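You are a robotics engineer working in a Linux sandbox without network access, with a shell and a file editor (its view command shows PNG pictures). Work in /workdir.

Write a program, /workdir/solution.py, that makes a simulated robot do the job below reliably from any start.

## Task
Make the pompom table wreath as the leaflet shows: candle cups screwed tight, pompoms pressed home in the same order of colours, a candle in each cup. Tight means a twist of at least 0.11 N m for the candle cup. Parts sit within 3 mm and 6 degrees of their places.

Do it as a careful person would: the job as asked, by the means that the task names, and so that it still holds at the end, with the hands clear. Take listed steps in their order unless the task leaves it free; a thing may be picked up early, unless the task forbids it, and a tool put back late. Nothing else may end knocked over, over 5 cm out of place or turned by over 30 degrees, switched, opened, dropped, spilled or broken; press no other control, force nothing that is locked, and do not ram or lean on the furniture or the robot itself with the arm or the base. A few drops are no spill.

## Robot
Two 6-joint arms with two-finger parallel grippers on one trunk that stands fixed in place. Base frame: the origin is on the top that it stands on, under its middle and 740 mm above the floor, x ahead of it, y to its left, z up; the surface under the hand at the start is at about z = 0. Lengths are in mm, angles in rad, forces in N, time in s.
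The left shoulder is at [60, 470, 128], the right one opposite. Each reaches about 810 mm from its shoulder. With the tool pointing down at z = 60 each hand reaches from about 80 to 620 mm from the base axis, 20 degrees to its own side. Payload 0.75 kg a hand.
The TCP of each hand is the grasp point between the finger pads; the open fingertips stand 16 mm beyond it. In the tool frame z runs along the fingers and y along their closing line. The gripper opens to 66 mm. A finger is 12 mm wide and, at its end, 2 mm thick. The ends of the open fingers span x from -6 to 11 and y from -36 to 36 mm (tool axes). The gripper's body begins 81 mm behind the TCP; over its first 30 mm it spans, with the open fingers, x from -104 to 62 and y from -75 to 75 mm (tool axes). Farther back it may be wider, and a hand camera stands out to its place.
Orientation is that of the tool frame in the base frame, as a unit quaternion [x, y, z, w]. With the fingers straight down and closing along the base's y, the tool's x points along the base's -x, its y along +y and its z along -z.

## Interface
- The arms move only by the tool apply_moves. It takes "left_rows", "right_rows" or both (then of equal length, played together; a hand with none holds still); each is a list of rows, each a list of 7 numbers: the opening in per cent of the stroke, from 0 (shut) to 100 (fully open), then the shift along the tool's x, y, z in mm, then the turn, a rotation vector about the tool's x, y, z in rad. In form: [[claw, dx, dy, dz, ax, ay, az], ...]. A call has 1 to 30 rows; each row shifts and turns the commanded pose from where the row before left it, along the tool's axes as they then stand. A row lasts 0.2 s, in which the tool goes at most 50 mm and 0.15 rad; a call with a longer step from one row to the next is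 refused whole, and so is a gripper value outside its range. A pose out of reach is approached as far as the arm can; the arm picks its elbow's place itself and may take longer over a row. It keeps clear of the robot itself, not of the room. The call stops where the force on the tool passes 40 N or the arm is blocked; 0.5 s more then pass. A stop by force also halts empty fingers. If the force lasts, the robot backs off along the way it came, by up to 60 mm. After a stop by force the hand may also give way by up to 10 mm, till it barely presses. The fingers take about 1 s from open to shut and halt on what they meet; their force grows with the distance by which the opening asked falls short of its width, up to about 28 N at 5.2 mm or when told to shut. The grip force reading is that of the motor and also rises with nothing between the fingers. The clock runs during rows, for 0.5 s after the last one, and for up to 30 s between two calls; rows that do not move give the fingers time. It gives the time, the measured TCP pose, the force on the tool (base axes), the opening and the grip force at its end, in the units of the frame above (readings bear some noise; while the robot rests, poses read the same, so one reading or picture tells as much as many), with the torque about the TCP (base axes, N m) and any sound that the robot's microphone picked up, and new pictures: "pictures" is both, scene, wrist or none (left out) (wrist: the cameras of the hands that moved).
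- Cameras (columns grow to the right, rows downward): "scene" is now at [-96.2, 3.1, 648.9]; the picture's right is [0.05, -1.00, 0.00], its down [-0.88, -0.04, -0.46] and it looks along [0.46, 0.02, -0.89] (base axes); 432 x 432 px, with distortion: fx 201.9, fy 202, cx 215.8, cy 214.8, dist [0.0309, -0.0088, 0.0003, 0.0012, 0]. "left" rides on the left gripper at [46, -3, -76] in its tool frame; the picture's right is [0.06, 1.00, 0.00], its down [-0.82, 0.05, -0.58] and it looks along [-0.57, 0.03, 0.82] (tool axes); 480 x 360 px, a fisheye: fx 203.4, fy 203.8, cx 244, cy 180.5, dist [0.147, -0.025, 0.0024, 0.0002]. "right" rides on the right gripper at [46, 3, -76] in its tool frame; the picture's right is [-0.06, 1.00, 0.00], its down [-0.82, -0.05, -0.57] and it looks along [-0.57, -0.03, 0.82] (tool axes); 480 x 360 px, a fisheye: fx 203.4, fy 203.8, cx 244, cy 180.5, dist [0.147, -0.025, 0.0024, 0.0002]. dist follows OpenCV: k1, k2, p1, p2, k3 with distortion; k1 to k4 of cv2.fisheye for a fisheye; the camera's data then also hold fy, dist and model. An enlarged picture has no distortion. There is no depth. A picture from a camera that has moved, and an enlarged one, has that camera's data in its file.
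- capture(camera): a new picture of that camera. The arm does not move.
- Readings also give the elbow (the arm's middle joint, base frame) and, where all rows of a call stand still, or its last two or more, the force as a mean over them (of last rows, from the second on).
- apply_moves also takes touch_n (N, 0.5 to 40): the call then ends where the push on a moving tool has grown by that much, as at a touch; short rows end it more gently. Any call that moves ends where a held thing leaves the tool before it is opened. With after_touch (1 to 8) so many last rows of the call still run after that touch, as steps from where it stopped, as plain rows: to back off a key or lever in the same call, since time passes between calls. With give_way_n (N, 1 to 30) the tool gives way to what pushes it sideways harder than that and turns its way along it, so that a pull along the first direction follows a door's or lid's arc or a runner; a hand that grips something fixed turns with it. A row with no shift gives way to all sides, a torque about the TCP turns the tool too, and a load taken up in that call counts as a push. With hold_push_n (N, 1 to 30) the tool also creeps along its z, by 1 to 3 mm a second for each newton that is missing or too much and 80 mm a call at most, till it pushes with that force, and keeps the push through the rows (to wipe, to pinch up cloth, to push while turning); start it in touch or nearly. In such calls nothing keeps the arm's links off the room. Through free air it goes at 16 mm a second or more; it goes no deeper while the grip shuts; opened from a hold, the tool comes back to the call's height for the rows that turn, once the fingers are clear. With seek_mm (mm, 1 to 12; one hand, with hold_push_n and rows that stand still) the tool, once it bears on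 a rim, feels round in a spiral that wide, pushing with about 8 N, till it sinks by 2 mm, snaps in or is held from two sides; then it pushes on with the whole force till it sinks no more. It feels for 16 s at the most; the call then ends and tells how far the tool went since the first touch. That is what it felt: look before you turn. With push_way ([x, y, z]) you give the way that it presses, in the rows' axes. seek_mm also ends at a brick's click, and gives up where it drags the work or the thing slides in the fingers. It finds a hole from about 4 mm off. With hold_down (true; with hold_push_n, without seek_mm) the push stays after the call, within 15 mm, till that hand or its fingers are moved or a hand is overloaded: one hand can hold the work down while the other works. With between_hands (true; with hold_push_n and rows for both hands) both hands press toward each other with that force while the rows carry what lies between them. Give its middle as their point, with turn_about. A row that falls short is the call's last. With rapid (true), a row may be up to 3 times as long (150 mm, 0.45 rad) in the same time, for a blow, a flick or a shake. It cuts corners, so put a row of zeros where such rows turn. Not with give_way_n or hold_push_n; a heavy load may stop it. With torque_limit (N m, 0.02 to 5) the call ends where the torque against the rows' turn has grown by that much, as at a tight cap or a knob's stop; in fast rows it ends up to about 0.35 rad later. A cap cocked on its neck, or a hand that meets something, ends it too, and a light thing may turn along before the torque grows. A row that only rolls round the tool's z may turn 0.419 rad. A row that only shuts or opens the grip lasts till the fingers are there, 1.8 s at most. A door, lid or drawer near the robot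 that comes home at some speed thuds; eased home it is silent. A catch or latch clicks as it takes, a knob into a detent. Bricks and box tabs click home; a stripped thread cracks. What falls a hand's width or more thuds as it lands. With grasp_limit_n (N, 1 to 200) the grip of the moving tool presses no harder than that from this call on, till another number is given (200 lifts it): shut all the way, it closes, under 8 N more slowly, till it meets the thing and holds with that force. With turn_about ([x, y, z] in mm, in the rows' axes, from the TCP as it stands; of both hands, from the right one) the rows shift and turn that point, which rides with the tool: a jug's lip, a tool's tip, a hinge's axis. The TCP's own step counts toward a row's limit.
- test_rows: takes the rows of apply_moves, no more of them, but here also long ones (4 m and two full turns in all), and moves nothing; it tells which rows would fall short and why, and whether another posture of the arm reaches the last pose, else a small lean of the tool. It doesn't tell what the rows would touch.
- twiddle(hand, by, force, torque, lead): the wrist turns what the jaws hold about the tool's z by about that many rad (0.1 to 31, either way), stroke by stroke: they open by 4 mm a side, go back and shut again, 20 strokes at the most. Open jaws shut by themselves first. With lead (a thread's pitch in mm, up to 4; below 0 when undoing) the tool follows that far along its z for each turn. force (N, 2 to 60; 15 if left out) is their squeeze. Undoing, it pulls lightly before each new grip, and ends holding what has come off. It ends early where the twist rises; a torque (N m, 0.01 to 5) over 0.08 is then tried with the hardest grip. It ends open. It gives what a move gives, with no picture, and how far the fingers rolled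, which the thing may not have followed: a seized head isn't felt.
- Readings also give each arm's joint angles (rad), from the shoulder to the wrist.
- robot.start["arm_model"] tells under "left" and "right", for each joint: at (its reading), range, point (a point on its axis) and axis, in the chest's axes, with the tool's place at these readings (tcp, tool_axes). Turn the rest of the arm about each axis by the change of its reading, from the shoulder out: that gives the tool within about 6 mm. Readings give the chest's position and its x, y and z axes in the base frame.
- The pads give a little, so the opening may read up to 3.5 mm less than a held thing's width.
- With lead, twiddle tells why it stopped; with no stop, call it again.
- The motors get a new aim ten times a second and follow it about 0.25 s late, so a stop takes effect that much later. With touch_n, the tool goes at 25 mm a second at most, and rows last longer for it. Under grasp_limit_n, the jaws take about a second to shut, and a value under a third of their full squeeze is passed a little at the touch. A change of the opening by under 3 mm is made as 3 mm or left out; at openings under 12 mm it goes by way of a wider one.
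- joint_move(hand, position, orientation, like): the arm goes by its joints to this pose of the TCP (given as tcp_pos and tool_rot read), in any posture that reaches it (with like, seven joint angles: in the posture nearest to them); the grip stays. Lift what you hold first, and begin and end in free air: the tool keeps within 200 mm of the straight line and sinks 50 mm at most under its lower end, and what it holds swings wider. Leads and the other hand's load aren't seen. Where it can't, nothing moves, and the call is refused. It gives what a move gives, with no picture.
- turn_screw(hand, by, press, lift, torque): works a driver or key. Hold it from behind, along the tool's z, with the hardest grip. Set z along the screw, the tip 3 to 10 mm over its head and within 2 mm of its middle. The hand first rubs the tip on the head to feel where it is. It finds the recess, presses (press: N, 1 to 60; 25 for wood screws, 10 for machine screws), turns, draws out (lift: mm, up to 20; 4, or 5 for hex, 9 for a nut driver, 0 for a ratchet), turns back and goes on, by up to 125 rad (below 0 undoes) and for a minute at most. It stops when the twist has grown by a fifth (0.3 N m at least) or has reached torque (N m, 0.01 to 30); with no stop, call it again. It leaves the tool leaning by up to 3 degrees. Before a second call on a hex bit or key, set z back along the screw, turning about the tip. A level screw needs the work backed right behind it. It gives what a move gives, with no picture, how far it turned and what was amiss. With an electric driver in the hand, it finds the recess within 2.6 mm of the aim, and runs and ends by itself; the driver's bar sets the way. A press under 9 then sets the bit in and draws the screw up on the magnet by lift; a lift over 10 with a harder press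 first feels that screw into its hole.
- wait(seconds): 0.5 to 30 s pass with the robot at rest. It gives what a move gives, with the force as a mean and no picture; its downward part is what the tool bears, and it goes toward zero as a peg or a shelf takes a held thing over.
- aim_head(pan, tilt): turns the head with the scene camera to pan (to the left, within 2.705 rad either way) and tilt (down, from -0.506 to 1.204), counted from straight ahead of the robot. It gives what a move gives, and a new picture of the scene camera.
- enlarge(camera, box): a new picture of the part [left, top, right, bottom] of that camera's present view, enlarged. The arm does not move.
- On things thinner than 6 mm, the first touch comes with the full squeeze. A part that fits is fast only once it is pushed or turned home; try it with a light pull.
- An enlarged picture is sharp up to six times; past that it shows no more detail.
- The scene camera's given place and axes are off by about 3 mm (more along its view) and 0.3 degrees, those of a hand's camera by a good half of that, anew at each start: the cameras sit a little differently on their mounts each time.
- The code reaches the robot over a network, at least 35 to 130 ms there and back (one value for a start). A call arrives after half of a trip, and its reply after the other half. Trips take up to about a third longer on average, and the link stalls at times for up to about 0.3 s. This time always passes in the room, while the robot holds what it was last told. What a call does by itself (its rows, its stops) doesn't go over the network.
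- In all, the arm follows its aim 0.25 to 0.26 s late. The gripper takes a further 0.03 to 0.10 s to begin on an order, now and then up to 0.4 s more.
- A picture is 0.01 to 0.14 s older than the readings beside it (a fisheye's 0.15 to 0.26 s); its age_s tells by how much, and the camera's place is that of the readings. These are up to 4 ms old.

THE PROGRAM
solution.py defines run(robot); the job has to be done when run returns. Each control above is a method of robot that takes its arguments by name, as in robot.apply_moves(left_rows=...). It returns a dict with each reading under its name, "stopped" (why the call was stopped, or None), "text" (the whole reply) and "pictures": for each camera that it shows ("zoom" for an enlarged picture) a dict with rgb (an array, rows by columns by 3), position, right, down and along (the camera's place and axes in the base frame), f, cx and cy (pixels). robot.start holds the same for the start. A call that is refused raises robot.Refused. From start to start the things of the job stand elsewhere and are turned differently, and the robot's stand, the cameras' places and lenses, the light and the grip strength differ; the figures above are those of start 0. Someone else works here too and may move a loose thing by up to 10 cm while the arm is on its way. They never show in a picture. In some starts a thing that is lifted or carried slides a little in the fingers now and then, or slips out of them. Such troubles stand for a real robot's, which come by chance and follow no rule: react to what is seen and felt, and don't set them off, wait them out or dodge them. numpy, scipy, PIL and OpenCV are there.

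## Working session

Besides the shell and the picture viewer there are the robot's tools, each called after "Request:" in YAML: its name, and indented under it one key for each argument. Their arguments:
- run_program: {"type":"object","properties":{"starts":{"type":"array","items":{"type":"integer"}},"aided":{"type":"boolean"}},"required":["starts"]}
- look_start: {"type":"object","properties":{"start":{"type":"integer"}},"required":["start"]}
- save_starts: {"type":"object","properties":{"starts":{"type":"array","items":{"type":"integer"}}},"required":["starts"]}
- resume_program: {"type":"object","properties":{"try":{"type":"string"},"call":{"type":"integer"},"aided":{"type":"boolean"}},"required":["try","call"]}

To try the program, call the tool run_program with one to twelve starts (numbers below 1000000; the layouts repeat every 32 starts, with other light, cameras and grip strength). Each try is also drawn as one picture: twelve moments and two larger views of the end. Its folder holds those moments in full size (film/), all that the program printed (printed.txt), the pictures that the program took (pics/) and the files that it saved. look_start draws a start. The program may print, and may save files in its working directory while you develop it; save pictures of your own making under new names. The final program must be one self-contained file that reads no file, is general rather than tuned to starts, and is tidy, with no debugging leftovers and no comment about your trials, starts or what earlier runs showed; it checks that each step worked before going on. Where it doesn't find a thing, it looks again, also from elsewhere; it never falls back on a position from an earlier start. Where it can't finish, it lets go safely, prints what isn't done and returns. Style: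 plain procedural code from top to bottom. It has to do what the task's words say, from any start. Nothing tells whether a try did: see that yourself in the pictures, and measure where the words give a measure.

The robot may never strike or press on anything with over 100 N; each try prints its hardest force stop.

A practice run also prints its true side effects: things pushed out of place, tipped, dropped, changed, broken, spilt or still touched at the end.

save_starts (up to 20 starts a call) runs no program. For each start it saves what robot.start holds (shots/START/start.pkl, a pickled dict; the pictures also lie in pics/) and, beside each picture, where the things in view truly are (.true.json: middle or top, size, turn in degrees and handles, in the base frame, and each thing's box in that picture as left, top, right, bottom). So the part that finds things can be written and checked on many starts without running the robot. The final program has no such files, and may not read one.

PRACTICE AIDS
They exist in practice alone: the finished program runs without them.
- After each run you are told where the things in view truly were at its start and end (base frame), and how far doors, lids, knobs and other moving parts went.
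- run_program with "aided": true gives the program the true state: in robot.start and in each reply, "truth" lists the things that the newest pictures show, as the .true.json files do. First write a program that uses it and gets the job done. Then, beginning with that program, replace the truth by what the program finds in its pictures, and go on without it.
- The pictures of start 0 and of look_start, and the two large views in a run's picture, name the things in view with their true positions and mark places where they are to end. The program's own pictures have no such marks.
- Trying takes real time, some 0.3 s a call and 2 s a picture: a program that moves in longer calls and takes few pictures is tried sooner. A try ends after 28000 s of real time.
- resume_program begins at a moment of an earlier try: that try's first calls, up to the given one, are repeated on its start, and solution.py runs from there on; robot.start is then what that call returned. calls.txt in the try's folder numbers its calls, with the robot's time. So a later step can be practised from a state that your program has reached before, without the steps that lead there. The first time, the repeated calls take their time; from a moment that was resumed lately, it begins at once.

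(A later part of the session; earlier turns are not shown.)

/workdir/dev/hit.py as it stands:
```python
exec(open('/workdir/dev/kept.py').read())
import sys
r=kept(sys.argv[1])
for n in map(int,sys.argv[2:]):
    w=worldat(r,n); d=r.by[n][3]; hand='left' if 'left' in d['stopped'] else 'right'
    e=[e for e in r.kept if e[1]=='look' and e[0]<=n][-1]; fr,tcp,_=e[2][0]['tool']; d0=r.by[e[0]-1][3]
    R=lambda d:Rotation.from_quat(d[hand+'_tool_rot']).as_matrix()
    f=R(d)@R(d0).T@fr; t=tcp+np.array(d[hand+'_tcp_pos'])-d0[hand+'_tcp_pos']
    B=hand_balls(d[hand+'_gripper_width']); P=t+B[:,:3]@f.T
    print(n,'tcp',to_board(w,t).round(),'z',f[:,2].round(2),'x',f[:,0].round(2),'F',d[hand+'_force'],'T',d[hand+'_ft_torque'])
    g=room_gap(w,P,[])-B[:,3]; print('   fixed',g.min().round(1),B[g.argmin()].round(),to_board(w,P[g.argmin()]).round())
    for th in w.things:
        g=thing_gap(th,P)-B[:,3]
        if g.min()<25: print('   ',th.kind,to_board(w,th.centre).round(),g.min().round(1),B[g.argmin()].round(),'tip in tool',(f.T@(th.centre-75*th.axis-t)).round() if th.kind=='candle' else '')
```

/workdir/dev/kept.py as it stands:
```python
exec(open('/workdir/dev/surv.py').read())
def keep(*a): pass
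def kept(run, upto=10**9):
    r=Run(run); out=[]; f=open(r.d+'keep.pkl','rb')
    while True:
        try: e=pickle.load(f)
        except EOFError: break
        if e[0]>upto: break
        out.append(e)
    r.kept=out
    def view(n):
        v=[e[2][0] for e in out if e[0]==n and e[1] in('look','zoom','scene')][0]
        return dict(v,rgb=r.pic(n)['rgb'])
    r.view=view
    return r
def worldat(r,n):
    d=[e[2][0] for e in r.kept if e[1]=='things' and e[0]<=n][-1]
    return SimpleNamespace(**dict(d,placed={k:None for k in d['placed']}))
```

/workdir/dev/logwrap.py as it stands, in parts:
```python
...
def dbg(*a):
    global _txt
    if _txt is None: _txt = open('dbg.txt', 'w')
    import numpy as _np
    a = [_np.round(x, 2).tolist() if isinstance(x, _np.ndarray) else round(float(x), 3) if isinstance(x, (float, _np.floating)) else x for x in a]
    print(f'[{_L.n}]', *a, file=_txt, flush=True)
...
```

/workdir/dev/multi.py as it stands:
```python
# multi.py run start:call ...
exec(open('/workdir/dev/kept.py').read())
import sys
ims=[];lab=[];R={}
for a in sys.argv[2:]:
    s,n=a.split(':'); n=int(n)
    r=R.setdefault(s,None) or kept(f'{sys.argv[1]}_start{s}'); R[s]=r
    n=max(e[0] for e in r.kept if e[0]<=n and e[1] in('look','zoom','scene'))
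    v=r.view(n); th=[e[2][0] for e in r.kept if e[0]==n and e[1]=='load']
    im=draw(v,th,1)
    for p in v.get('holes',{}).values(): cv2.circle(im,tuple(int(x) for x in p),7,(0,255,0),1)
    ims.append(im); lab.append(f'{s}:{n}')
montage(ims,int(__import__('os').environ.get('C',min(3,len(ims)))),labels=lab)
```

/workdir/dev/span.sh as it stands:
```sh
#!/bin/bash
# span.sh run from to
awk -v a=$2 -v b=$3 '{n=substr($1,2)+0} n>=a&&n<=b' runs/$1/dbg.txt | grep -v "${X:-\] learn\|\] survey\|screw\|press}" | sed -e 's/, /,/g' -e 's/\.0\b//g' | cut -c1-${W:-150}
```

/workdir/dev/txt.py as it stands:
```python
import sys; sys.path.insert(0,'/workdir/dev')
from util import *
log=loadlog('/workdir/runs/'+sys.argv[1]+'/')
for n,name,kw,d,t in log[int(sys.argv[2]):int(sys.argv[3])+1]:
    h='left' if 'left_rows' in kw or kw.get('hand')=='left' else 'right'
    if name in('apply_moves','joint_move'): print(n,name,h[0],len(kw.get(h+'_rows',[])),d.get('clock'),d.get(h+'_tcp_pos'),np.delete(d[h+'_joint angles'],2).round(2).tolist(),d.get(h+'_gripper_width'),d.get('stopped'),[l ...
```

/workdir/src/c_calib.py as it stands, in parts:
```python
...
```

View /workdir/v/m.png

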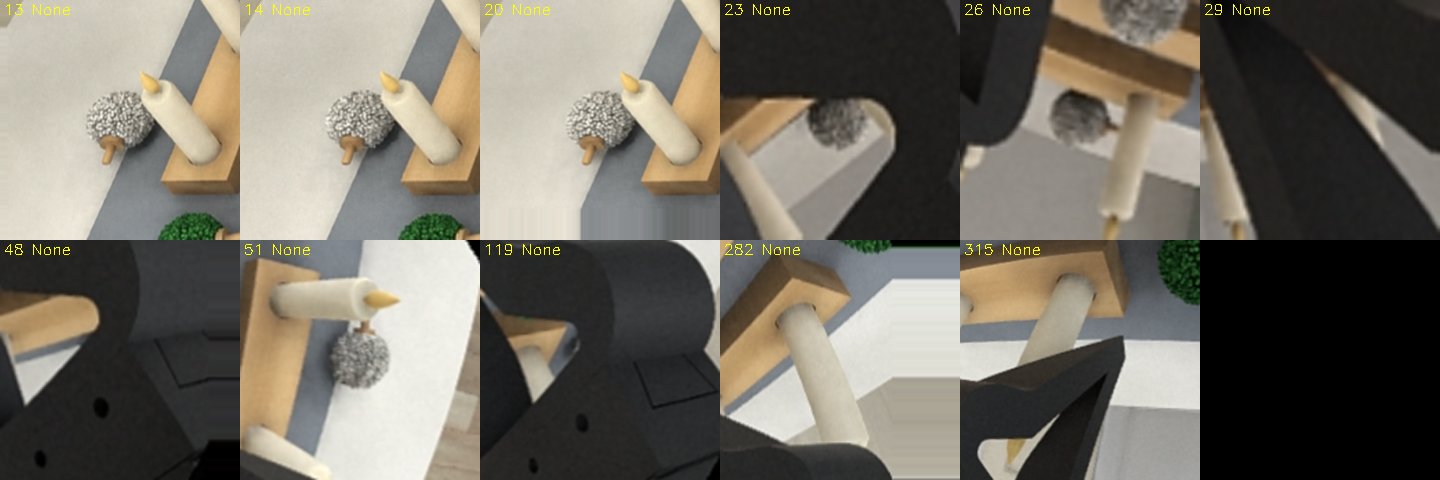

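```bash
cd /workdir && sed -n 1,60p src/c_calib.py; python - <<'EOF'
exec(open('/workdir/dev/kept.py').read())
import glob,re
(mx,my),(hx,hy),top=BLOCKS[0]
seen={}
for d in sorted(glob.glob('/workdir/runs/01[0-9]_start*')):
    run=d.split('/')[-1]; s=int(run.split('start')[1])
    try: l=[x for x in open(d+'/dbg.txt') if '] survey' in x][0]
    except Exception: continue
    out=[]
    for k,x,y,z,rest in re.findall(r'(gre|red|sil)\(([-\d.]+),([-\d.]+),([-\d.]+)([^)]*)\)',l):
        x,y,z=float(x),float(y),float(z)
        g=min(hx-abs(x-mx),hy-abs(y-my))
        if g<22: out.append(f'{k}({x:.0f},{y:.0f},{z:.0f}{rest}) edge {g:.0f}')
    seen[s%32]=(run,out)
for k in sorted(seen): print(k,seen[k][0],'; '.join(seen[k][1]))
EOF
```

```text
# ---------------------------------------------------------------------------------------------------------------------
# The kit's board, in its own axes: the origin under the ring's middle, x away from the robot.

BOARD_TOP, RING_TOP, RACK_TOP, STAND_TOP = 9.0, 31.0, 28.0, 33.0
RING_RADIUS, RING_INNER, RING_OUTER = 118.0, 91.0, 145.0
CHAMFER = 1.2
PLACE_ANGLES = np.radians(22.5 * np.arange(16))
PLACES = np.c_[RING_RADIUS * np.cos(PLACE_ANGLES), RING_RADIUS * np.sin(PLACE_ANGLES), np.full(16, RING_TOP)]
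STUDS = [2, 6, 10, 14]
HOLES = [place for place in range(16) if place not in STUDS]
RING_HOLES = PLACES[HOLES]
RACK_HOLES = np.array([[x, y, RACK_TOP] for y in (205, 280, -205, -280) for x in (-115, -40, 35)])
STAND_HOLES = np.array([[x, y, STAND_TOP] for y in (365, -365) for x in (-90, 10)])
# Blocks, each as its middle, its half sizes and its top: the mat, racks and stands, and what stands around the board.
BLOCKS = ([((7.5, 0), (182.5, 440), BOARD_TOP)] + [((-40, y), (95, 20), RACK_TOP) for y in (205, 280, -205, -280)]
          + [((-40, y), (75, 25), STAND_TOP) for y in (365, -365)])
CLUTTER = [((297, 351), (101, 139), 72), ((326, 320), (72, 90), 125), ((0, 900), (600, 210), 250), ((0, -900), (600, 210), 250)]
LEAFLET = np.array([[200, -214, 0], [200, 214, 0], [355, 214, 258], [355, -214, 258]], float)
# The leaflet's steps in their order, each with its places on the ring.
STEPS = {"cup": STUDS, "green": [3, 7, 11, 15], "red": [12, 4, 8, 0], "silver": [1, 5, 9, 13], "candle": STUDS}


def on_board(world, points):
    return np.asarray(points, float) @ about_z(np.array(world.yaw)).T + world.origin


def on_ring(ring, points):
    return np.asarray(points, float) @ about_z(np.array(ring[2])).T + [ring[0], ring[1], 0]


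def all_holes(world, ring):
    """The middles of the dark spots that the holes make, which lie a little below their rims."""
    return np.r_[on_ring(ring, RING_HOLES) - CHAMFER * UP, on_board(world, RACK_HOLES) - 0.6 * UP]


def to_board(world, points):
    return (np.asarray(points, float) - world.origin) @ about_z(np.array(world.yaw))


def plan_grid(middle, half, step, z):
    """Points of a level patch, as an image whose columns run along x and rows along y."""
    xs = middle[0] + np.arange(-half[0], half[0] + step / 2, step)
    ys = middle[1] + np.arange(-half[1], half[1] + step / 2, step)
    return np.stack(np.broadcast_arrays(xs[None, :], ys[:, None], np.array(float(z))), -1)


def disc(radius):
    return cv2.getStructuringElement(cv2.MORPH_ELLIPSE, (2 * int(radius) + 1,) * 2)


def find_holes(view, middle, half):
    """Pixel places of the small dark round spots in the wood, looked for in a plan of the picture."""
    step = 0.75
    grid = plan_grid(middle, half, step, RING_TOP)
    plan = cv2.GaussianBlur(sample(view["rgb"], project(view, grid)).astype(np.float32), (0, 0), 1.0)
    red = plan[..., 0]
    around = cv2.morphologyEx(red, cv2.MORPH_CLOSE, np.ones((19, 19), np.uint8))
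    wood = (red > 1.3 * plan[..., 2]) & (plan[..., 1] > 0.62 * red) & (red > 60)
    _, labels, stats, _ = cv2.connectedComponentsWithStats((red < 0.78 * around).astype(np.uint8))
    found = []
0 017_start0 gre(-40,-425,30 T152/88 c2.0) edge 15; sil(-162,-284,33 T91/-33 c1.9) edge 13; sil(-277,307,21 T67/111 c1.9) edge -102
1 018_start1 gre(-158,185,30 T102/64 c2.0) edge 17; gre(-167,342,30 T49/166 c1.8) edge 8; sil(-159,264,32 T95/115 c1.7) edge 16; gre(-250,-258,21 T66/-120 c2.0) edge -76; red(-258,-170,21 T65/148 c2.0) edge -83
2 018_start2 red(-156,-205,30 T69/73 c1.8) edge 19; gre(-194,279,21 T107/17 c2.0) edge -19
3 019_start35 gre(-122,-424,30 T99/93 c1.8) edge 16; red(-156,-215,31 T99/61 c1.9) edge 19; gre(-154,175,31 T87/106 c2.0) edge 21
4 018_start4 red(-170,-162,30 T46/-157 c1.9) edge 6; red(-25,509,21 T84/-74 c2.0) edge -69
5 017_start5 gre(-117,-427,30 T89/-133 c2.0) edge 13; sil(-32,-430,30 T150/112 c1.8) edge 10; sil(-153,312,30 T104/-6 c1.8) edge 22; red(55,-501,21 T68/-104 c2.0) edge -61
6 018_start6 sil(-115,-430,30 T92/-45 c1.8) edge 10; gre(-170,192,30 T92/-13 c2.0) edge 5; sil(-158,282,30 T91/-138 c1.6) edge 17; gre(19,-433,30 T97/130 c1.8) edge 7
7 018_start7 red(-160,-224,30 T97/110 c1.9) edge 15; gre(-210,183,21 T86/-91 c1.7) edge -35; sil(-168,425,30 T96/-67 c1.8) edge 7; red(16,435,30 T88/9 c2.0) edge 5
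8 018_start8 gre(12,-421,30 T93/-38 c2.0) edge 19
9 018_start9 gre(-158,-398,30 T91/-86 c2.0) edge 17; gre(-174,415,30 T97/-19 c2.0) edge 2; sil(66,-426,30 T87/21 c1.9) edge 14
10 018_start10 gre(-53,-551,21 T91/157 c1.8) edge -111; red(-78,-430,30 T94/107 c1.8) edge 10; gre(-40,433,30 T150/-90 c2.0) edge 7; red(-225,-189,22 T63/48 c2.0) edge -50; gre(-331,158,21 T65/-22 c2.0) edge -156; sil(-225,312,21 T66/6 c1.7) edge -50
11 017_start11 gre(-141,-421,30 T85/-111 c2.0) edge 19; sil(-159,362,30 T95/-107 c1.7) edge 16; gre(-157,406,30 T88/9 c1.8) edge 18; red(7,504,21 T87/1 c2.0) edge -64
12 017_start12 gre(-41,-421,30 T91/-86 c2.0) edge 19; gre(-160,224,30 T90/-61 c1.9) edge 15; red(-159,349,30 T91/-21 c2.0) edge 16; sil(-86,430,30 T93/-155 c1.7) edge 10
13 019_start45 red(-158,-207,30 T93/100 c1.8) edge 17; gre(-164,182,30 T55/151 c1.8) edge 11; gre(-159,386,30 T91/-118 c1.8) edge 16
14 018_start14 gre(-16,-530,21 T69/-97 c2.0) edge -90; red(-159,-212,30 T82/-17 c2.0) edge 16; gre(-169,181,30 T71/141 c1.9) edge 6; gre(-159,329,30 T93/80 c2.0) edge 16; sil(-73,539,22 T102/116 c1.8) edge -99
15 019_start47 gre(-80,426,30 T92/145 c1.9) edge 14; red(74,-459,21 T74/39 c2.0) edge -19
16 017_start16 red(-48,-425,30 T92/145 c1.7) edge 15; red(-161,-181,30 T38/-163 c1.8) edge 14; gre(-159,392,30 T93/120 c2.0) edge 16; red(-84,431,30 T93/-5 c2.0) edge 9; sil(38,490,21 T70/-4 c1.9) edge -50
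17 017_start17 red(69,423,30 T107/-153 c1.8) edge 17; gre(-223,159,21 T65/-87 c1.9) edge -48
18 017_start18 gre(-155,363,30 T88/-24 c2.0) edge 20; sil(-58,430,30 T95/-160 c1.6) edge 10
19 017_start19 red(-99,-427,30 T67/-144 c1.9) edge 13; red(-160,-203,30 T86/66 c1.9) edge 14; sil(-154,-337,34 T74/39 c1.9) edge 21; sil(-161,280,30 T86/119 c1.8) edge 14; red(-27,472,21 T148/-118 c1.8) edge -32
20 018_start20 gre(-161,209,30 T73/137 c1.9) edge 14
21 017_start21 sil(-72,-427,30 T62/-143 c1.7) edge 13; gre(-166,271,30 T94/-95 c1.8) edge 9; sil(-153,396,30 T89/-36 c1.7) edge 22; red(32,-420,30 T91/-158 c1.8) edge 20; red(75,422,30 T94/-83 c1.4) edge 18
22 019_start54 gre(-156,215,30 T85/-67 c1.9) edge 19; red(-171,393,30 T90/-126 c1.8) edge 4; sil(170,238,30 T36/-1 c1.6) edge 20
23 019_start23 red(-166,-194,30 T93/15 c2.0) edge 9; red(-107,426,30 T67/-39 c1.9) edge 14; gre(-261,248,21 T76/-128 c1.9) edge -86
24 019_start56 gre(-156,-402,30 T81/28 c1.9) edge 19; sil(-58,-470,21 T114/-2 c1.8) edge -30; gre(-156,389,30 T93/80 c2.0) edge 19; sil(17,424,30 T90/162 c1.8) edge 16
25 019_start25 gre(-156,202,31 T86/66 c2.0) edge 19; red(-160,328,30 T89/-121 c1.8) edge 15; sil(47,-430,30 T111/113 c1.8) edge 10; sil(52,426,30 T119/-16 c1.9) edge 14; red(-315,-197,21 T69/61 c2.0) edge -140
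26 019_start26 gre(-167,213,30 T94/-148 c1.8) edge 8; sil(-163,281,30 T88/49 c1.9) edge 12; sil(16,-436,30 T92/125 c1.7) edge 4
27 017_start27 red(-112,-531,21 T67/-92 c2.0) edge -91; gre(30,-421,30 T87/1 c2.0) edge 19; red(168,264,30 T86/99 c2.0) edge 22
28 019_start28 sil(-96,-461,21 T98/86 c1.7) edge -21; gre(-156,180,30 T102/-1 c2.0) edge 19; gre(-172,384,30 T93/-5 c2.0) edge 3; red(-167,295,30 T88/166 c1.9) edge 8
29 019_start29 gre(-160,-417,30 T88/-56 c2.0) edge 15; red(-12,-429,30 T97/-112 c2.0) edge 11; red(-171,-195,30 T90/-73 c2.0) edge 4; gre(-164,349,30 T94/-83 c1.8) edge 11; sil(-61,440,30 T45/143 c1.6) edge 0
30 019_start62 red(-156,-200,30 T96/123 c1.8) edge 19; gre(-234,260,21 T75/-136 c1.9) edge -60
31 019_start31 sil(-162,-416,36 T93/-18 c1.7) edge 14; red(39,517,21 T112/55 c2.0) edge -77; gre(-218,202,22 T172/-89 c1.7) edge -43
```

```bash
cd /workdir && X='close\|feel\| in \|axis\|learn\|screw\|ring match' W=330 dev/span.sh 019_start31 400 670 | sed -e 's/can([^)]*) //g' | head -60; C=3 python dev/multi.py 019 31:410 31:493 31:514 31:556 31:619 31:640
```

```text
[403] stands 1 [1.04,-0.89,-0.32] False TRUE(43,110,47 T0/218)
[406] press [-0.17,1.57,-1.25] [0.1,-1.2,15.1] True
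[406] press [-0.17,1.57,-1.25] [0.1,-1.2,15.1] True
[407] FASTENED green 3 True 663.7
[407] PICK left gre(-218.1,202.9,21.3 T172/-89 c1.7) 11.784 False 152 -0.199 0
[410] TROUBLE the green part isn't where it was seen
[428] survey [0,0,0,0,0] sil(-159.1,-419.8,31.8 T93/-18 c1.7) gre(-82.4,-316.3,41.7 T92/145 c1.9) gre(-39.9,-205.6,49.8 c2) red(-114.8,-205.2,49.7 c2) sil(-40,206,50.3 c2) red(34.9,-280.1,49.8 c2) sil(35.7,-205.3,50.4 c2) red(35.2,205,49.7 c2) sil(159.3,
[428] PICK right gre(-39.9,-205.6,49.8 c2) 12.168 True 32 0 0
[432] refine 1 gre(-39.1,-205.3,50 c2) TRUE(-40,-205,42 T0/0)
[437] grip 39.4 True 32 [-1.08,-0.67,-2.47]
[438] lifted [-0.36,-0.58,27.08]
[441] load green 1 [0.35,0,1.43] [1.57,0.54,0.01]
[441] DELIVER right green 7 0.998
[441] sight [0,0,0,0] 1 0
[444] mouth [-0.02,0.04,-0] gre(-106.5,46.1,91.4 c0) TRUE(-107,46,84 T1/45) [-0.67,-0.56]
[456] stands 1 [1.65,0.65,-0.23] False TRUE(-110,44,47 T0/48)
[460] press [-0.71,-0.77,-0.34] [0.8,2,16.4] True
[460] press [-0.71,-0.77,-0.34] [0.8,2,16.4] True
[461] FASTENED green 7 True 735.1
[461] PICK right gre(-75.5,-319.2,35.2 T92/145 c1.9) 10.747 False 104 -0.605 0
[465] refine 1 gre(-76.7,-319,37.3 T46/150 c1.9) TRUE(-82,-316,28 T55/114)
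[469] grip 41.3 True 40 [0.84,0.71,0.32]
[470] lifted [-0.75,-1.15,26.91]
[473] load green 1 [2.03,-0,3.63] [0.85,0.57,8.92]
[473] DELIVER right green 11 4.107
[473] sight [0,0,0,0.35] 1 1.001
[476] mouth [0.06,-0.06,-0] gre(-31.9,-113.4,88.6 T18/151 c0) TRUE(-36,-112,81 T18/151) [-0.34,0.63]
[485] stands 0.85 [1.71,-0.74,0.19] False TRUE(-44,-109,47 T0/140)
[488] press [0.36,0.28,-0.8] [2.2,0.9,14.2] True
[488] press [0.36,0.28,-0.8] [2.2,0.9,14.2] True
[489] FASTENED green 11 True 789.9
[490] PICK left gre(-218.1,202.6,21.2 T172/-89 c1.7) 27.766 False 144 0 0
[493] TROUBLE the green part isn't where it was seen
[511] survey [0,0,0,0,0] sil(-159.3,-419.2,32.7 T93/-18 c1.7) red(-114.9,-205.2,49.8 c2) sil(-40.1,205.9,50.4 c2) red(35.2,-280.3,49.4 c2) sil(35.3,-205.4,50.6 c1.9) red(35.3,205.1,49.6 c2) sil(159.7,369.9,30.2 T91/117 c1.5) red(38.5,516.7,21.5 T112/55 c
[511] PICK left gre(-218.3,202.5,21.5 T172/-89 c1.7) 29.809 False 144 0 0
[514] TROUBLE the green part isn't where it was seen
[532] survey [0,0,0,0,0] sil(-159.6,-418.9,33.1 T93/-18 c1.7) red(-114.9,-205.3,49.6 c2) sil(-40,205.8,50.4 c2) red(35.2,-280.2,49.5 c2) sil(35.4,-205.3,50.6 c1.9) red(35.2,205.1,49.7 c2) sil(159.1,369.9,30.4 T88/114 c1.5) red(38.7,516.9,21.3 T112/55 c2)
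[532] PICK left gre(-218.2,202.6,21.2 T172/-89 c1.7) 31.888 False 152 -0.199 0
[535] TROUBLE the green part isn't where it was seen
[553] survey [0,0,0,0,0] sil(-158.4,-420.4,31 T93/-18 c1.7) red(-115,-205.2,49.9 c2) sil(-39.9,205.9,50.3 c2) red(35.1,-280.2,49.5 c2) sil(35.4,-205.3,50.6 c1.9) red(35.2,205.1,49.7 c2) sil(159.5,369.3,30.4 T96/123 c1.5) red(38.6,516.8,21.3 T112/55 c2) g
[553] PICK left gre(-218.3,202.5,21.4 T172/-89 c1.7) 32.18 False 144 0.199 0
[556] TROUBLE the green part isn't where it was seen
[574] survey [0,0,0,0,0] sil(-159.4,-419.1,32.9 T93/-18 c1.7) red(-115,-205.2,49.8 c2) sil(-40,205.9,50.2 c2) red(35.1,-280.2,49.6 c2) sil(35.4,-205.4,50.5 c1.9) red(35.3,205.1,49.6 c2) sil(159.3,369.7,30.4 T91/117 c1.5) red(38.5,516.7,21.4 T112/55 c2) g
[574] PICK left gre(-218.2,202.5,21.3 T172/-89 c1.7) 35.912 False 152 0 0
[577] TROUBLE the green part isn't where it was seen
[595] survey [0,0,0,0,0] sil(-158.6,-420.1,31.4 T93/-18 c1.7) red(-114.9,-205.2,49.7 c2) sil(-40.1,205.9,50.4 c2) red(35.2,-280.2,49.4 c2) sil(35.4,-205.3,50.6 c1.9) red(35.2,205,49.7 c2) sil(159.6,369.6,30.2 T93/120 c1.5) red(38.7,516.8,21.3 T112/55 c2)
[595] PICK left gre(-218.2,202.6,21.2 T172/-89 c1.7) 38.353 False 152 0 0
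[598] TROUBLE the green part isn't where it was seen
[616] survey [0,0,0,0,0] sil(-158.7,-419.9,31.6 T93/-18 c1.7) red(-114.8,-205.3,49.6 c2) sil(-40.1,205.9,50.4 c2) red(35.1,-280.2,49.5 c2) sil(35.5,-205.4,50.5 c1.9) red(35.3,205.1,49.6 c2) sil(159.2,369.7,30.4 T88/114 c1.5) red(38.7,516.9,21.3 T112/55 c
[616] PICK left gre(-218.2,202.5,21.4 T172/-89 c1.7) 41.709 False 160 0 0
[619] TROUBLE the green part isn't where it was seen
[637] survey [0,0,0,0,0] sil(-158.8,-419.6,32 T93/-18 c1.7) red(-115,-205.2,49.8 c2) sil(-40.1,205.9,50.4 c2) red(35,-280.1,49.7 c2) sil(35.5,-205.4,50.4 c1.9) red(35.2,205,49.8 c2) sil(159.4,369.8,30.3 T91/117 c1.5) red(38.7,516.9,21.3 T112/55 c2) gre(-
[637] PICK left gre(-218.1,202.6,21.2 T172/-89 c1.7) 47.814 False -160 0 0
[641] refine 0.963 gre(-217.9,201.8,21.4 T167/41 c1.7) TRUE(-218,202,30 T180/-89)
[645] grip 39 False 160 [-0.18,-0.57,-0.78]
[646] lifted [-0.03,5.22,26.67]
[647] REST 7.926 gre(-235.2,-22.2,22 T112/37 c0)
[653] PICK right gre(-235.2,-22.2,22 T112/37 c1) 8.284 False -104 0 0
[657] refine 1 gre(-221.2,-26,21.1 T111/28 c1) TRUE(-215,-23,25 T114/-65)
[662] grip 40.2 False -104 [-0.11,-1.13,0.36]
```

View /workdir/v/m.png

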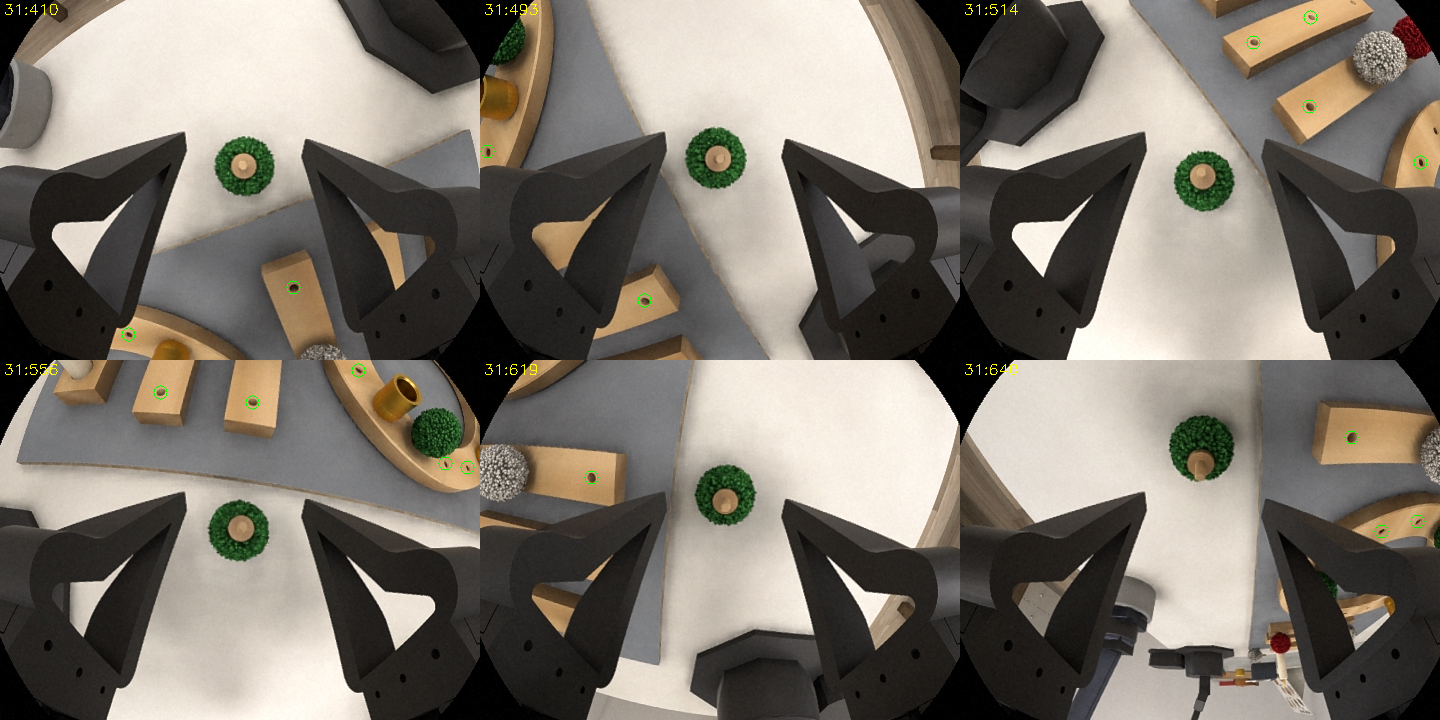

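```bash
cd /workdir && X='close\|feel\| in \|axis\|learn\|screw\|ring match\|survey' W=170 dev/span.sh 019_start47 262 470 | head -80; X='axis\|learn\|screw\|ring match\|survey' W=200 dev/span.sh 019_start47 700 800 | head -50
```

```text
[269] FASTENED cup 10 True 410.1
[269] DRAG [-2.82,-2.04,0] [-16,-20,-0.2] [-109.3,-44.47,33]
[279] dragged [-12.72,-11.75,-0.09]
[279] PICK right cup(125,-187,24 c2.5) 7.173 False 8 0 0
[283] refine 0.979 cup(125.5,-187.1,24 c2.5) TRUE(125,-187,25 T0/98)
[289] grip 31.1 False 8 [-0.53,0.01,-0.47]
[290] lifted [-2.58,-2.41,19.5]
[291] REST 0.608 cup(-258.6,-273.3,15.7 c0)
[296] DRAG [-12.73,-10.72,-0.08] [-16,-20,-0.2] [-115.87,-22.33,33]
[306] dragged [-12.97,-11.39,-0.09]
[306] PICK right cup(-258.6,-273.3,15.7 c1) 7.556 False 0 0 0
[310] refine 0.923 cup(-258.4,-272,15 c2.5) TRUE(-258,-272,16 T0/68)
[315] grip 30.8 False 0 [0.58,-2.59,-1.96]
[316] lifted [1.06,-1.28,27.75]
[317] REST 0.174 cup(-258.6,-273.3,15.7 c0)
[322] DRAG [-12.97,-11.39,-0.09] [-16,-20,-0.2] [-98.55,-64.9,33]
[332] dragged [-14.19,-12.71,-0.1]
[332] PICK right cup(-258.6,-273.3,15.7 c1) 7.556 False 0 0 0
[336] refine 0.944 cup(-258.9,-273.2,15 c2.5) TRUE(-259,-273,16 T0/68)
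[341] grip 30.8 False 0 [-1.37,-0.74,1.01]
[342] lifted [-0.72,-4.49,25.92]
[343] REST 0.117 cup(-258.6,-273.3,15.7 c0)
[348] DRAG [-14.19,-12.71,-0.1] [-16,-20,-0.2] [-98.55,-64.9,33]
[358] dragged [-15.72,-15.06,-0.12]
[358] PICK right cup(-258.6,-273.3,15.7 c1) 1.498 True 0 0 0
[362] refine 0.942 cup(-259.5,-272.3,15 c2.6) TRUE(-259,-272,16 T0/69)
[366] grip 31.1 True 0 [-0.01,-1.07,-0.88]
[367] lifted [-0.8,-2.64,26.72]
[370] load cup 0.985 [-0.8,-0,5.61] [-0.35,0.41,5.35]
[370] DELIVER right cup 14 0.739
[370] sight [0,-20,0,0] 1 0.531
[373] TROUBLE the place for the cup part isn't where it was
[399] load cup 0.927 [-0.35,0.41,5.35] [-0.33,0.48,5.39]
[399] DELIVER right cup 14 0.79
[399] sight [0,-20,0,0] 1 0.547
[402] mouth [0,0,10] cup(59.3,-125.3,75.9 c0) TRUE(58,-125,77 T1/-66) [-1,0.05]
[700] close [1.41,1.35,0.78] [-5.99,0.55,4.41,2.41,4.96,-5.28]
[701] close [-0.92,-1.61,0.55] [6.04,2.82,-2.14,5.48,-4.89,-5.97]
[702] grip 39.4 True 32 [0.92,1.6,-0.55]
[703] lifted [-0.82,0.08,28.21]
[707] load red 1 [1.7,0,1.33] [2.25,0.34,-1.46]
[707] REST 1.661 red(-258.6,-273.3,22 T68/-104 c0)
[712] PICK right red(-258.6,-273.3,22 T68/-104 c1) 1.286 True 32 0 0
[715] TROUBLE the red part isn't where it was seen
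[730] PICK left red(124.1,284,30.3 T90/77 c2) 1.682 True 48 0 0
[734] refine 1 red(124.9,283.7,30.5 T90/77 c2) TRUE(126,292,31 T90/77)
[736] close [0.22,0.51,-0.23] [2.1,-2.83,5.04,-3.68,-4.42,3.49]
[737] grip 40.8 True 48 [-0.23,-0.51,0.22]
[738] lifted [-0.6,0.78,26.62]
[741] load red 1 [2.75,0,3.54] [2.89,0.29,3.22]
[741] DELIVER left red 8 1.521
[741] sight [0,0,0,0] 1 0.318
[744] mouth [-0,-0,-0] red(-138,5.2,90.6 c0) TRUE(-138,5,83 T2/-89) [-0.53,-0.44]
[746] close [0.34,0.65,0.75] [1.8,0.39,1.99,-1.75,-4.24,0.91]
[747] close [-0.43,-0.16,0.21] [-2.08,-2.65,3.25,1.8,-5.08,-2.7]
[748] feel [0.42,0.67,-2.58] [2,0.2,2.6]
[749] in [0.32,0.66,-10.2] [0,0,0]
[753] stands 1 [0.04,-0.02,1.67] False TRUE(-139,3,47 T0/269)
[755] close [-0.17,-0.42,-0.64] [1.25,-1,0.66,-3.91,1.99,3.08]
[756] press [-0.71,-1.04,-0.96] [-0.3,-1.7,16.1] True
[756] press [-0.71,-1.04,-0.96] [-0.3,-1.7,16.1] True
[757] FASTENED red 8 True 1172.1
[758] PICK right red(-331,-414.1,21.5 T67/-7 c2) 12.906 False 0 -0.605 -2.5
[762] refine 1 red(-331.3,-413.1,21.5 T67/-7 c2) TRUE(-324,-414,18 T67/181)
[764] TROUBLE stopped in row 5 (right hand): the force on the tool passed its limit at 46 N (the readings are from after the stop); the commanded pose is now the measured one
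[779] PICK right red(-330,-414.3,21.4 T62/-5 c2) 20.076 False -8 -0.605 -2.5
[783] refine 1 red(-330.5,-413.6,21.5 T67/-7 c2) TRUE(-323,-414,18 T67/182)
[786] close [-7.96,-7.34,-29.9] [-84.81,-105.8,-39.32,7.15,112.97,-38.01]
[787] close [-9.37,-6.83,-28.98] [-89.81,-104.26,-35.69,4.29,108.61,-37.57]
[788] close [-9.44,-6.67,-28.98] [-89.88,-104.44,-35.22,4.26,108.63,-37.56]
[789] grip 0 False 0 [9.73,6.81,29.08]
[789] TROUBLE the grip missed the red part
```

```bash
cd /workdir && python dev/hit.py 019_start47 764 786 2>&1 | cut -c1-220 | head -20; python dev/txt.py 019_start47 763 765 | cut -c1-400 | head -12;  python dev/txt.py 019_start47 784 789 | cut -c1-300 | head -14; X='axis\|learn\|screw\|ring match\|survey' W=200 dev/span.sh 019_start47 789 830 | head -30; C=3 python dev/multi.py 019 47:715 47:761 47:782 47:807
```

```text
764 tcp [-330. -404.   58.] z [ 0.45 -0.52 -0.73] x [ 0.12 -0.77  0.62] F [-1.2, -0.5, 4.9] T [-0.05, 0.16, -0.06]
   fixed 6.3 [ 8. 29. 15.  1.] [-348. -429.   44.]
    red [-331. -414.   21.] 0.3 [-3. 27. 15.  1.] tip in tool 
Traceback (most recent call last):
  File "/workdir/dev/hit.py", line 5, in <module>
    w=worldat(r,n); d=r.by[n][3]; hand='left' if 'left' in d['stopped'] else 'right'
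                                                 ^^^^^^^^^^^^^^^^^^^^^^
TypeError: argument of type 'NoneType' is not iterable
763 apply_moves r 3 1185.1 [60.4, -330.9, 90.8] [1.95, -0.1, 2.39, -0.26, 1.57, 0.19] 54.3 None []
764 apply_moves r 6 1186.8 [58.4, -332.8, 59.8] [1.95, 0.0, 2.42, -0.25, 1.46, 0.21] 54.3 stopped in row 5 (right hand): the force on the tool passed its limit at 46 N (the readings are from after the stop); the commanded pose is now the measured one ['stops so far: 1, the hardest at 46 N', 'stopped in row 5 (right hand): the force on the tool passed its limit at 46 N (the readings are from after 
765 apply_moves r 10 1189.4 [61.7, -334.6, 151.1] [1.94, -0.24, 2.29, -0.26, 1.81, 0.12] 54.3 None ['stops so far: 1, the hardest at 46 N']
784 apply_moves r 3 1206.9 [61.9, -331.7, 93.7] [1.95, -0.13, 2.39, -0.27, 1.58, 0.18] 54.3 None ['stops so far: 1, the hardest at 46 N']
785 apply_moves r 6 1208.3 [62.3, -333.0, 59.0] [1.94, -0.02, 2.43, -0.26, 1.44, 0.22] 54.5 None ['stops so far: 1, the hardest at 46 N']
786 apply_moves r 5 1209.9 [63.7, -331.9, 53.5] [1.94, -0.0, 2.44, -0.27, 1.42, 0.22] 54.3 None ['stops so far: 1, the hardest at 46 N']
787 apply_moves r 5 1211.5 [65.1, -332.3, 52.7] [1.93, 0.0, 2.44, -0.27, 1.42, 0.22] 54.3 None ['stops so far: 1, the hardest at 46 N']
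788 apply_moves r 5 1212.3 [65.2, -332.5, 52.7] [1.93, 0.0, 2.44, -0.27, 1.42, 0.22] 54.3 None ['stops so far: 1, the hardest at 46 N']
789 apply_moves r 1 1213.8 [65.9, -333.2, 52.3] [1.93, 0.0, 2.44, -0.28, 1.42, 0.23] 0.0 None ['stops so far: 1, the hardest at 46 N']
[789] grip 0 False 0 [9.73,6.81,29.08]
[789] TROUBLE the grip missed the red part
[805] PICK right red(-306.7,-378.4,21.1 T67/-59 c2) 0.03 True 32 0 0
[809] refine 1 red(-307.3,-378.2,21.3 T67/-59 c2) TRUE(-303,-384,18 T67/-74)
[812] close [-10.71,3.01,-14.86] [-62.97,-43.87,-11.29,2.6,62.02,-6.76]
[813] close [-8.07,6.7,-10.86] [-43.9,-33.77,2,2.24,50.37,5.12]
[814] close [-6.96,5.89,-8.59] [-34.03,-25.18,2.53,-0.88,41.68,0.03]
[815] grip 39.2 True 32 [7.08,-5.8,8.51]
[816] lifted [4.17,-5.28,33.57]
[819] load red 1 [-9.34,0,4.89] [-9.59,0.75,3.76]
[819] DELIVER right red 0 0.967
[819] sight [-20,20,45,0] 1 1.058
[822] mouth [0,-0.01,0] red(77.2,-26,135.5 c0) TRUE(78,-26,127 T1/203) [-0.43,-0.75]
[825] close [-2.29,1.69,-0.17] [-4.2,0.02,-0.45,-0.07,-0.13,-8.12]
[826] close [-0.09,-1.32,-0.98] [0.52,4.38,-11.07,1.21,6.75,0.76]
[827] close [2.16,2.29,3.47] [1.88,-5.31,18.22,-5.81,-6.37,6.79]
[828] feel [-0.46,-1.75,-6.9] [1.5,1.2,1.8]
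[829] in [-0.58,-1.29,-12.68] [0,0,0]
```

View /workdir/v/m.png

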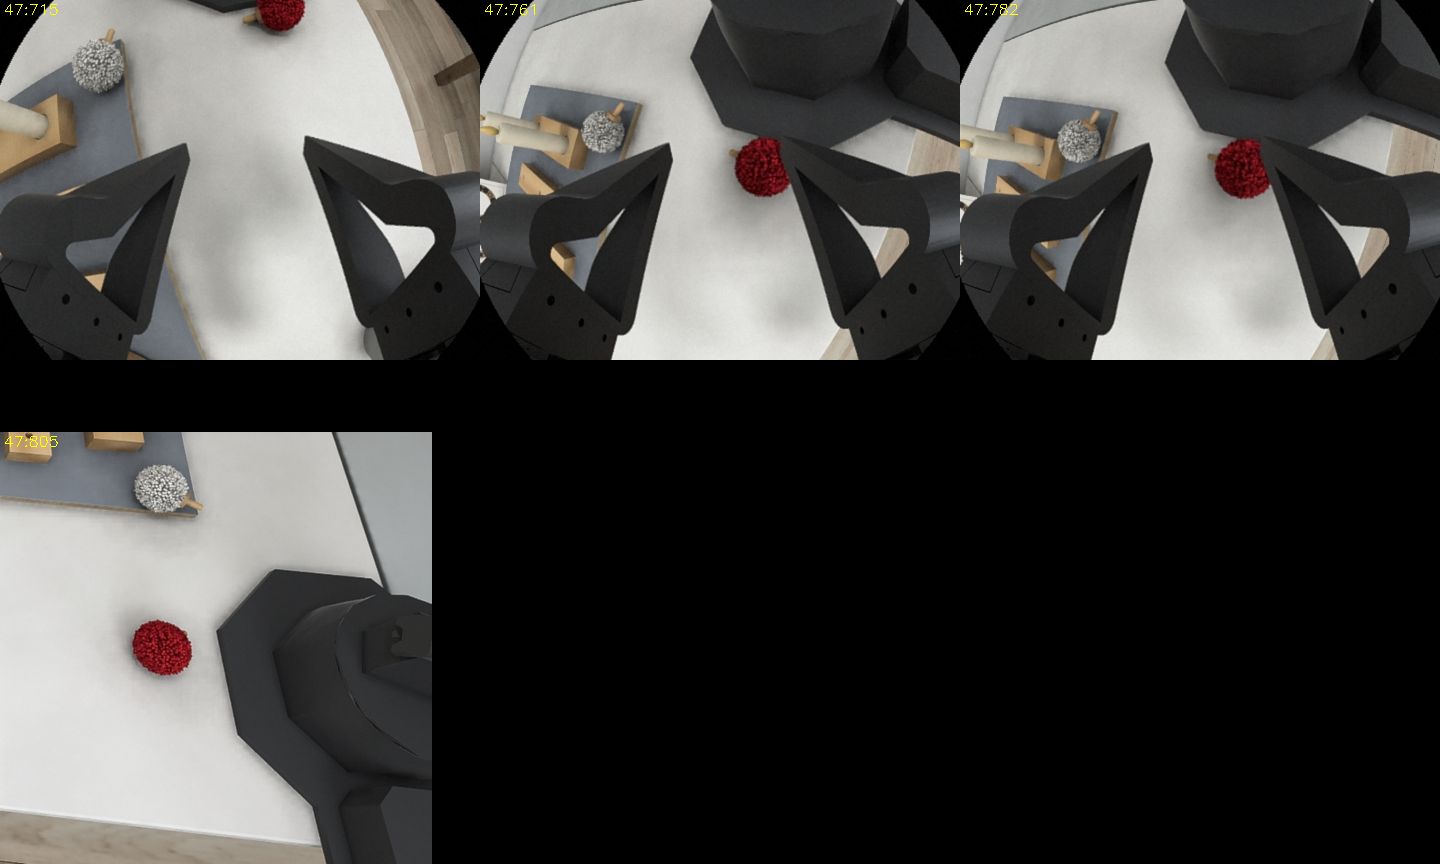

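```bash
cd /workdir && X='axis\|learn\|screw\|ring match\|survey\|close' W=200 dev/span.sh 019_start56 590 700 | head -60; python dev/txt.py 019_start47 272 279 | cut -c1-200;  python dev/txt.py 019_start47 299 306 | cut -c1-200; sed -n 1,75p src/a_geom.py | grep -n "UPPER_ARM\|FOREARM\|STRAIGHT"
```

```text
[591] grip 41.6 False 72 [-0.43,0.78,-0.75]
[592] lifted [-2.23,-1.48,27.15]
[593] REST 0.602 red(-261.9,-269.6,22 T68/-106 c0)
[594] TROUBLE stopped in row 17 (right hand): the held thing left the tool; the commanded pose is now the measured one
[612] PICK right red(-248.4,-163.7,21.2 T71/109 c2) 0.802 True 32 0.199 0
[616] refine 1 red(-248.4,-164.3,21.2 T71/109 c2) TRUE(-251,-156,18 T67/259)
[620] grip 40.8 True 32 [-0.77,-0.27,-0.04]
[621] lifted [0.69,-0.29,28.49]
[624] load red 1 [2.41,0,2.86] [4.22,0.5,2.32]
[624] DELIVER right red 0 1.313
[624] sight [0,0,20,0] 1 0.35
[627] mouth [-0.01,0.03,0] red(116.4,-1.2,112.4 c0) TRUE(117,-2,106 T1/11) [-0.2,-0.87]
[632] feel [0.31,-0.7,-1.53] [-0.3,0.4,6]
[633] in [2.07,1.9,-2.25] [0,0,0]
[634] in [2.04,0.13,-3.19] [-0.1,0.05,0]
[635] in [2.8,2.02,-3.05] [0.1,-0.05,0]
[636] in [1.29,-1.23,-3.63] [0.04,0.07,0]
[637] in [4.55,-0.69,-4.6] [-0.04,-0.07,0]
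[638] out [3.69,-2.11,12.58]
[642] feel [-0.8,-1.7,-5.05] [-4.4,-3.3,1.9]
[643] in [2.09,2.59,-5.93] [0,0,0]
[644] in [4.06,1.05,-8.26] [-0.1,0.05,0]
[645] in [3.9,1.99,-10.2] [-0.1,0.05,0]
[649] stands 0 [0,0,0] False 
[649] FASTENED red 0 False 1013.4
[649] TROUBLE the red part didn't go home
[663] PICK left red(180.2,126.9,30.2 T60/117 c1.8) 7.373 False 64 0.605 0
[667] refine 1 red(180.8,128.3,30.2 T69/126 c1.8) TRUE(176,135,27 T64/251)
[671] grip 40.2 False 80 [-0.72,-0.34,0.16]
[672] lifted [-0.69,2.57,19.85]
[673] REST 0.682 red(-261.2,230.4,22 T68/106 c0)
[678] PICK left red(-261.2,230.4,22 T68/106 c1) 1.206 True 32 0 0
[682] refine 1 red(-234.4,251.1,21.3 T68/151 c2) TRUE(-242,255,18 T67/152)
[682] PICK left red(-234.4,251.1,21.3 T68/151 c2) 1.072 True 40 0 0
[686] refine 1 red(-234.5,251.3,21.2 T72/149 c2) TRUE(-242,255,18 T67/152)
[690] grip 40.8 True 40 [-0.28,-0.16,-0.14]
[691] lifted [-0.37,0.42,27.93]
[694] load red 0.959 [2.43,0,2.81] [3.09,0.59,1.63]
[694] DELIVER left red 0 0.29
[694] sight [0,0,0,0] 1 0
[697] mouth [-0.03,0.06,-0] red(117.9,-2,92.7 c0) TRUE(117,-2,85 T1/115) [-0.27,0.78]
273 apply_moves r 7 420.8 [274.9, 23.6, 35.7] [1.17, 0.75, 1.06, -0.02, 1.34, -0.79] 65.9 None []
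274 apply_moves r 1 422.6 [274.1, 23.4, 33.7] [1.17, 0.75, 1.06, -0.01, 1.34, -0.79] 49.7 None []
275 apply_moves r 15 426.2 [261.2, 26.4, 33.6] [1.19, 0.74, 1.09, -0.02, 1.31, -0.56] 50.2 None []
276 apply_moves r 1 427.6 [260.6, 26.4, 33.8] [1.19, 0.74, 1.09, -0.02, 1.31, -0.56] 64.3 None []
277 apply_moves r 5 429.2 [259.8, 24.7, 99.8] [1.19, 0.7, 0.95, -0.02, 1.52, -0.56] 64.3 None []
300 apply_moves r 7 464.3 [256.6, 48.5, 36.5] [1.21, 0.82, 0.92, -0.02, 1.4, -0.46] 65.9 None []
301 apply_moves r 1 466.0 [256.2, 48.1, 36.1] [1.22, 0.82, 0.93, -0.02, 1.4, -0.46] 49.1 None []
302 apply_moves r 11 468.8 [256.8, 50.3, 36.0] [1.22, 0.83, 0.91, -0.02, 1.4, -0.35] 49.1 None []
303 apply_moves r 1 469.8 [252.9, 50.5, 33.9] [1.22, 0.83, 0.91, -0.02, 1.41, -0.34] 63.2 None []
304 apply_moves r 5 471.4 [252.8, 49.2, 102.4] [1.22, 0.8, 0.74, -0.02, 1.61, -0.34] 63.2 None []
12:UPPER_ARM = np.array([60.0, 0.0, 300.0])
13:FOREARM = 300.0
17:STRAIGHT_ELBOW = np.arctan2(UPPER_ARM[0], UPPER_ARM[2])
66:    elbow = shoulder_of(hand) + upper @ UPPER_ARM
67:    wrist = elbow + FOREARM * fore[..., 2]
```

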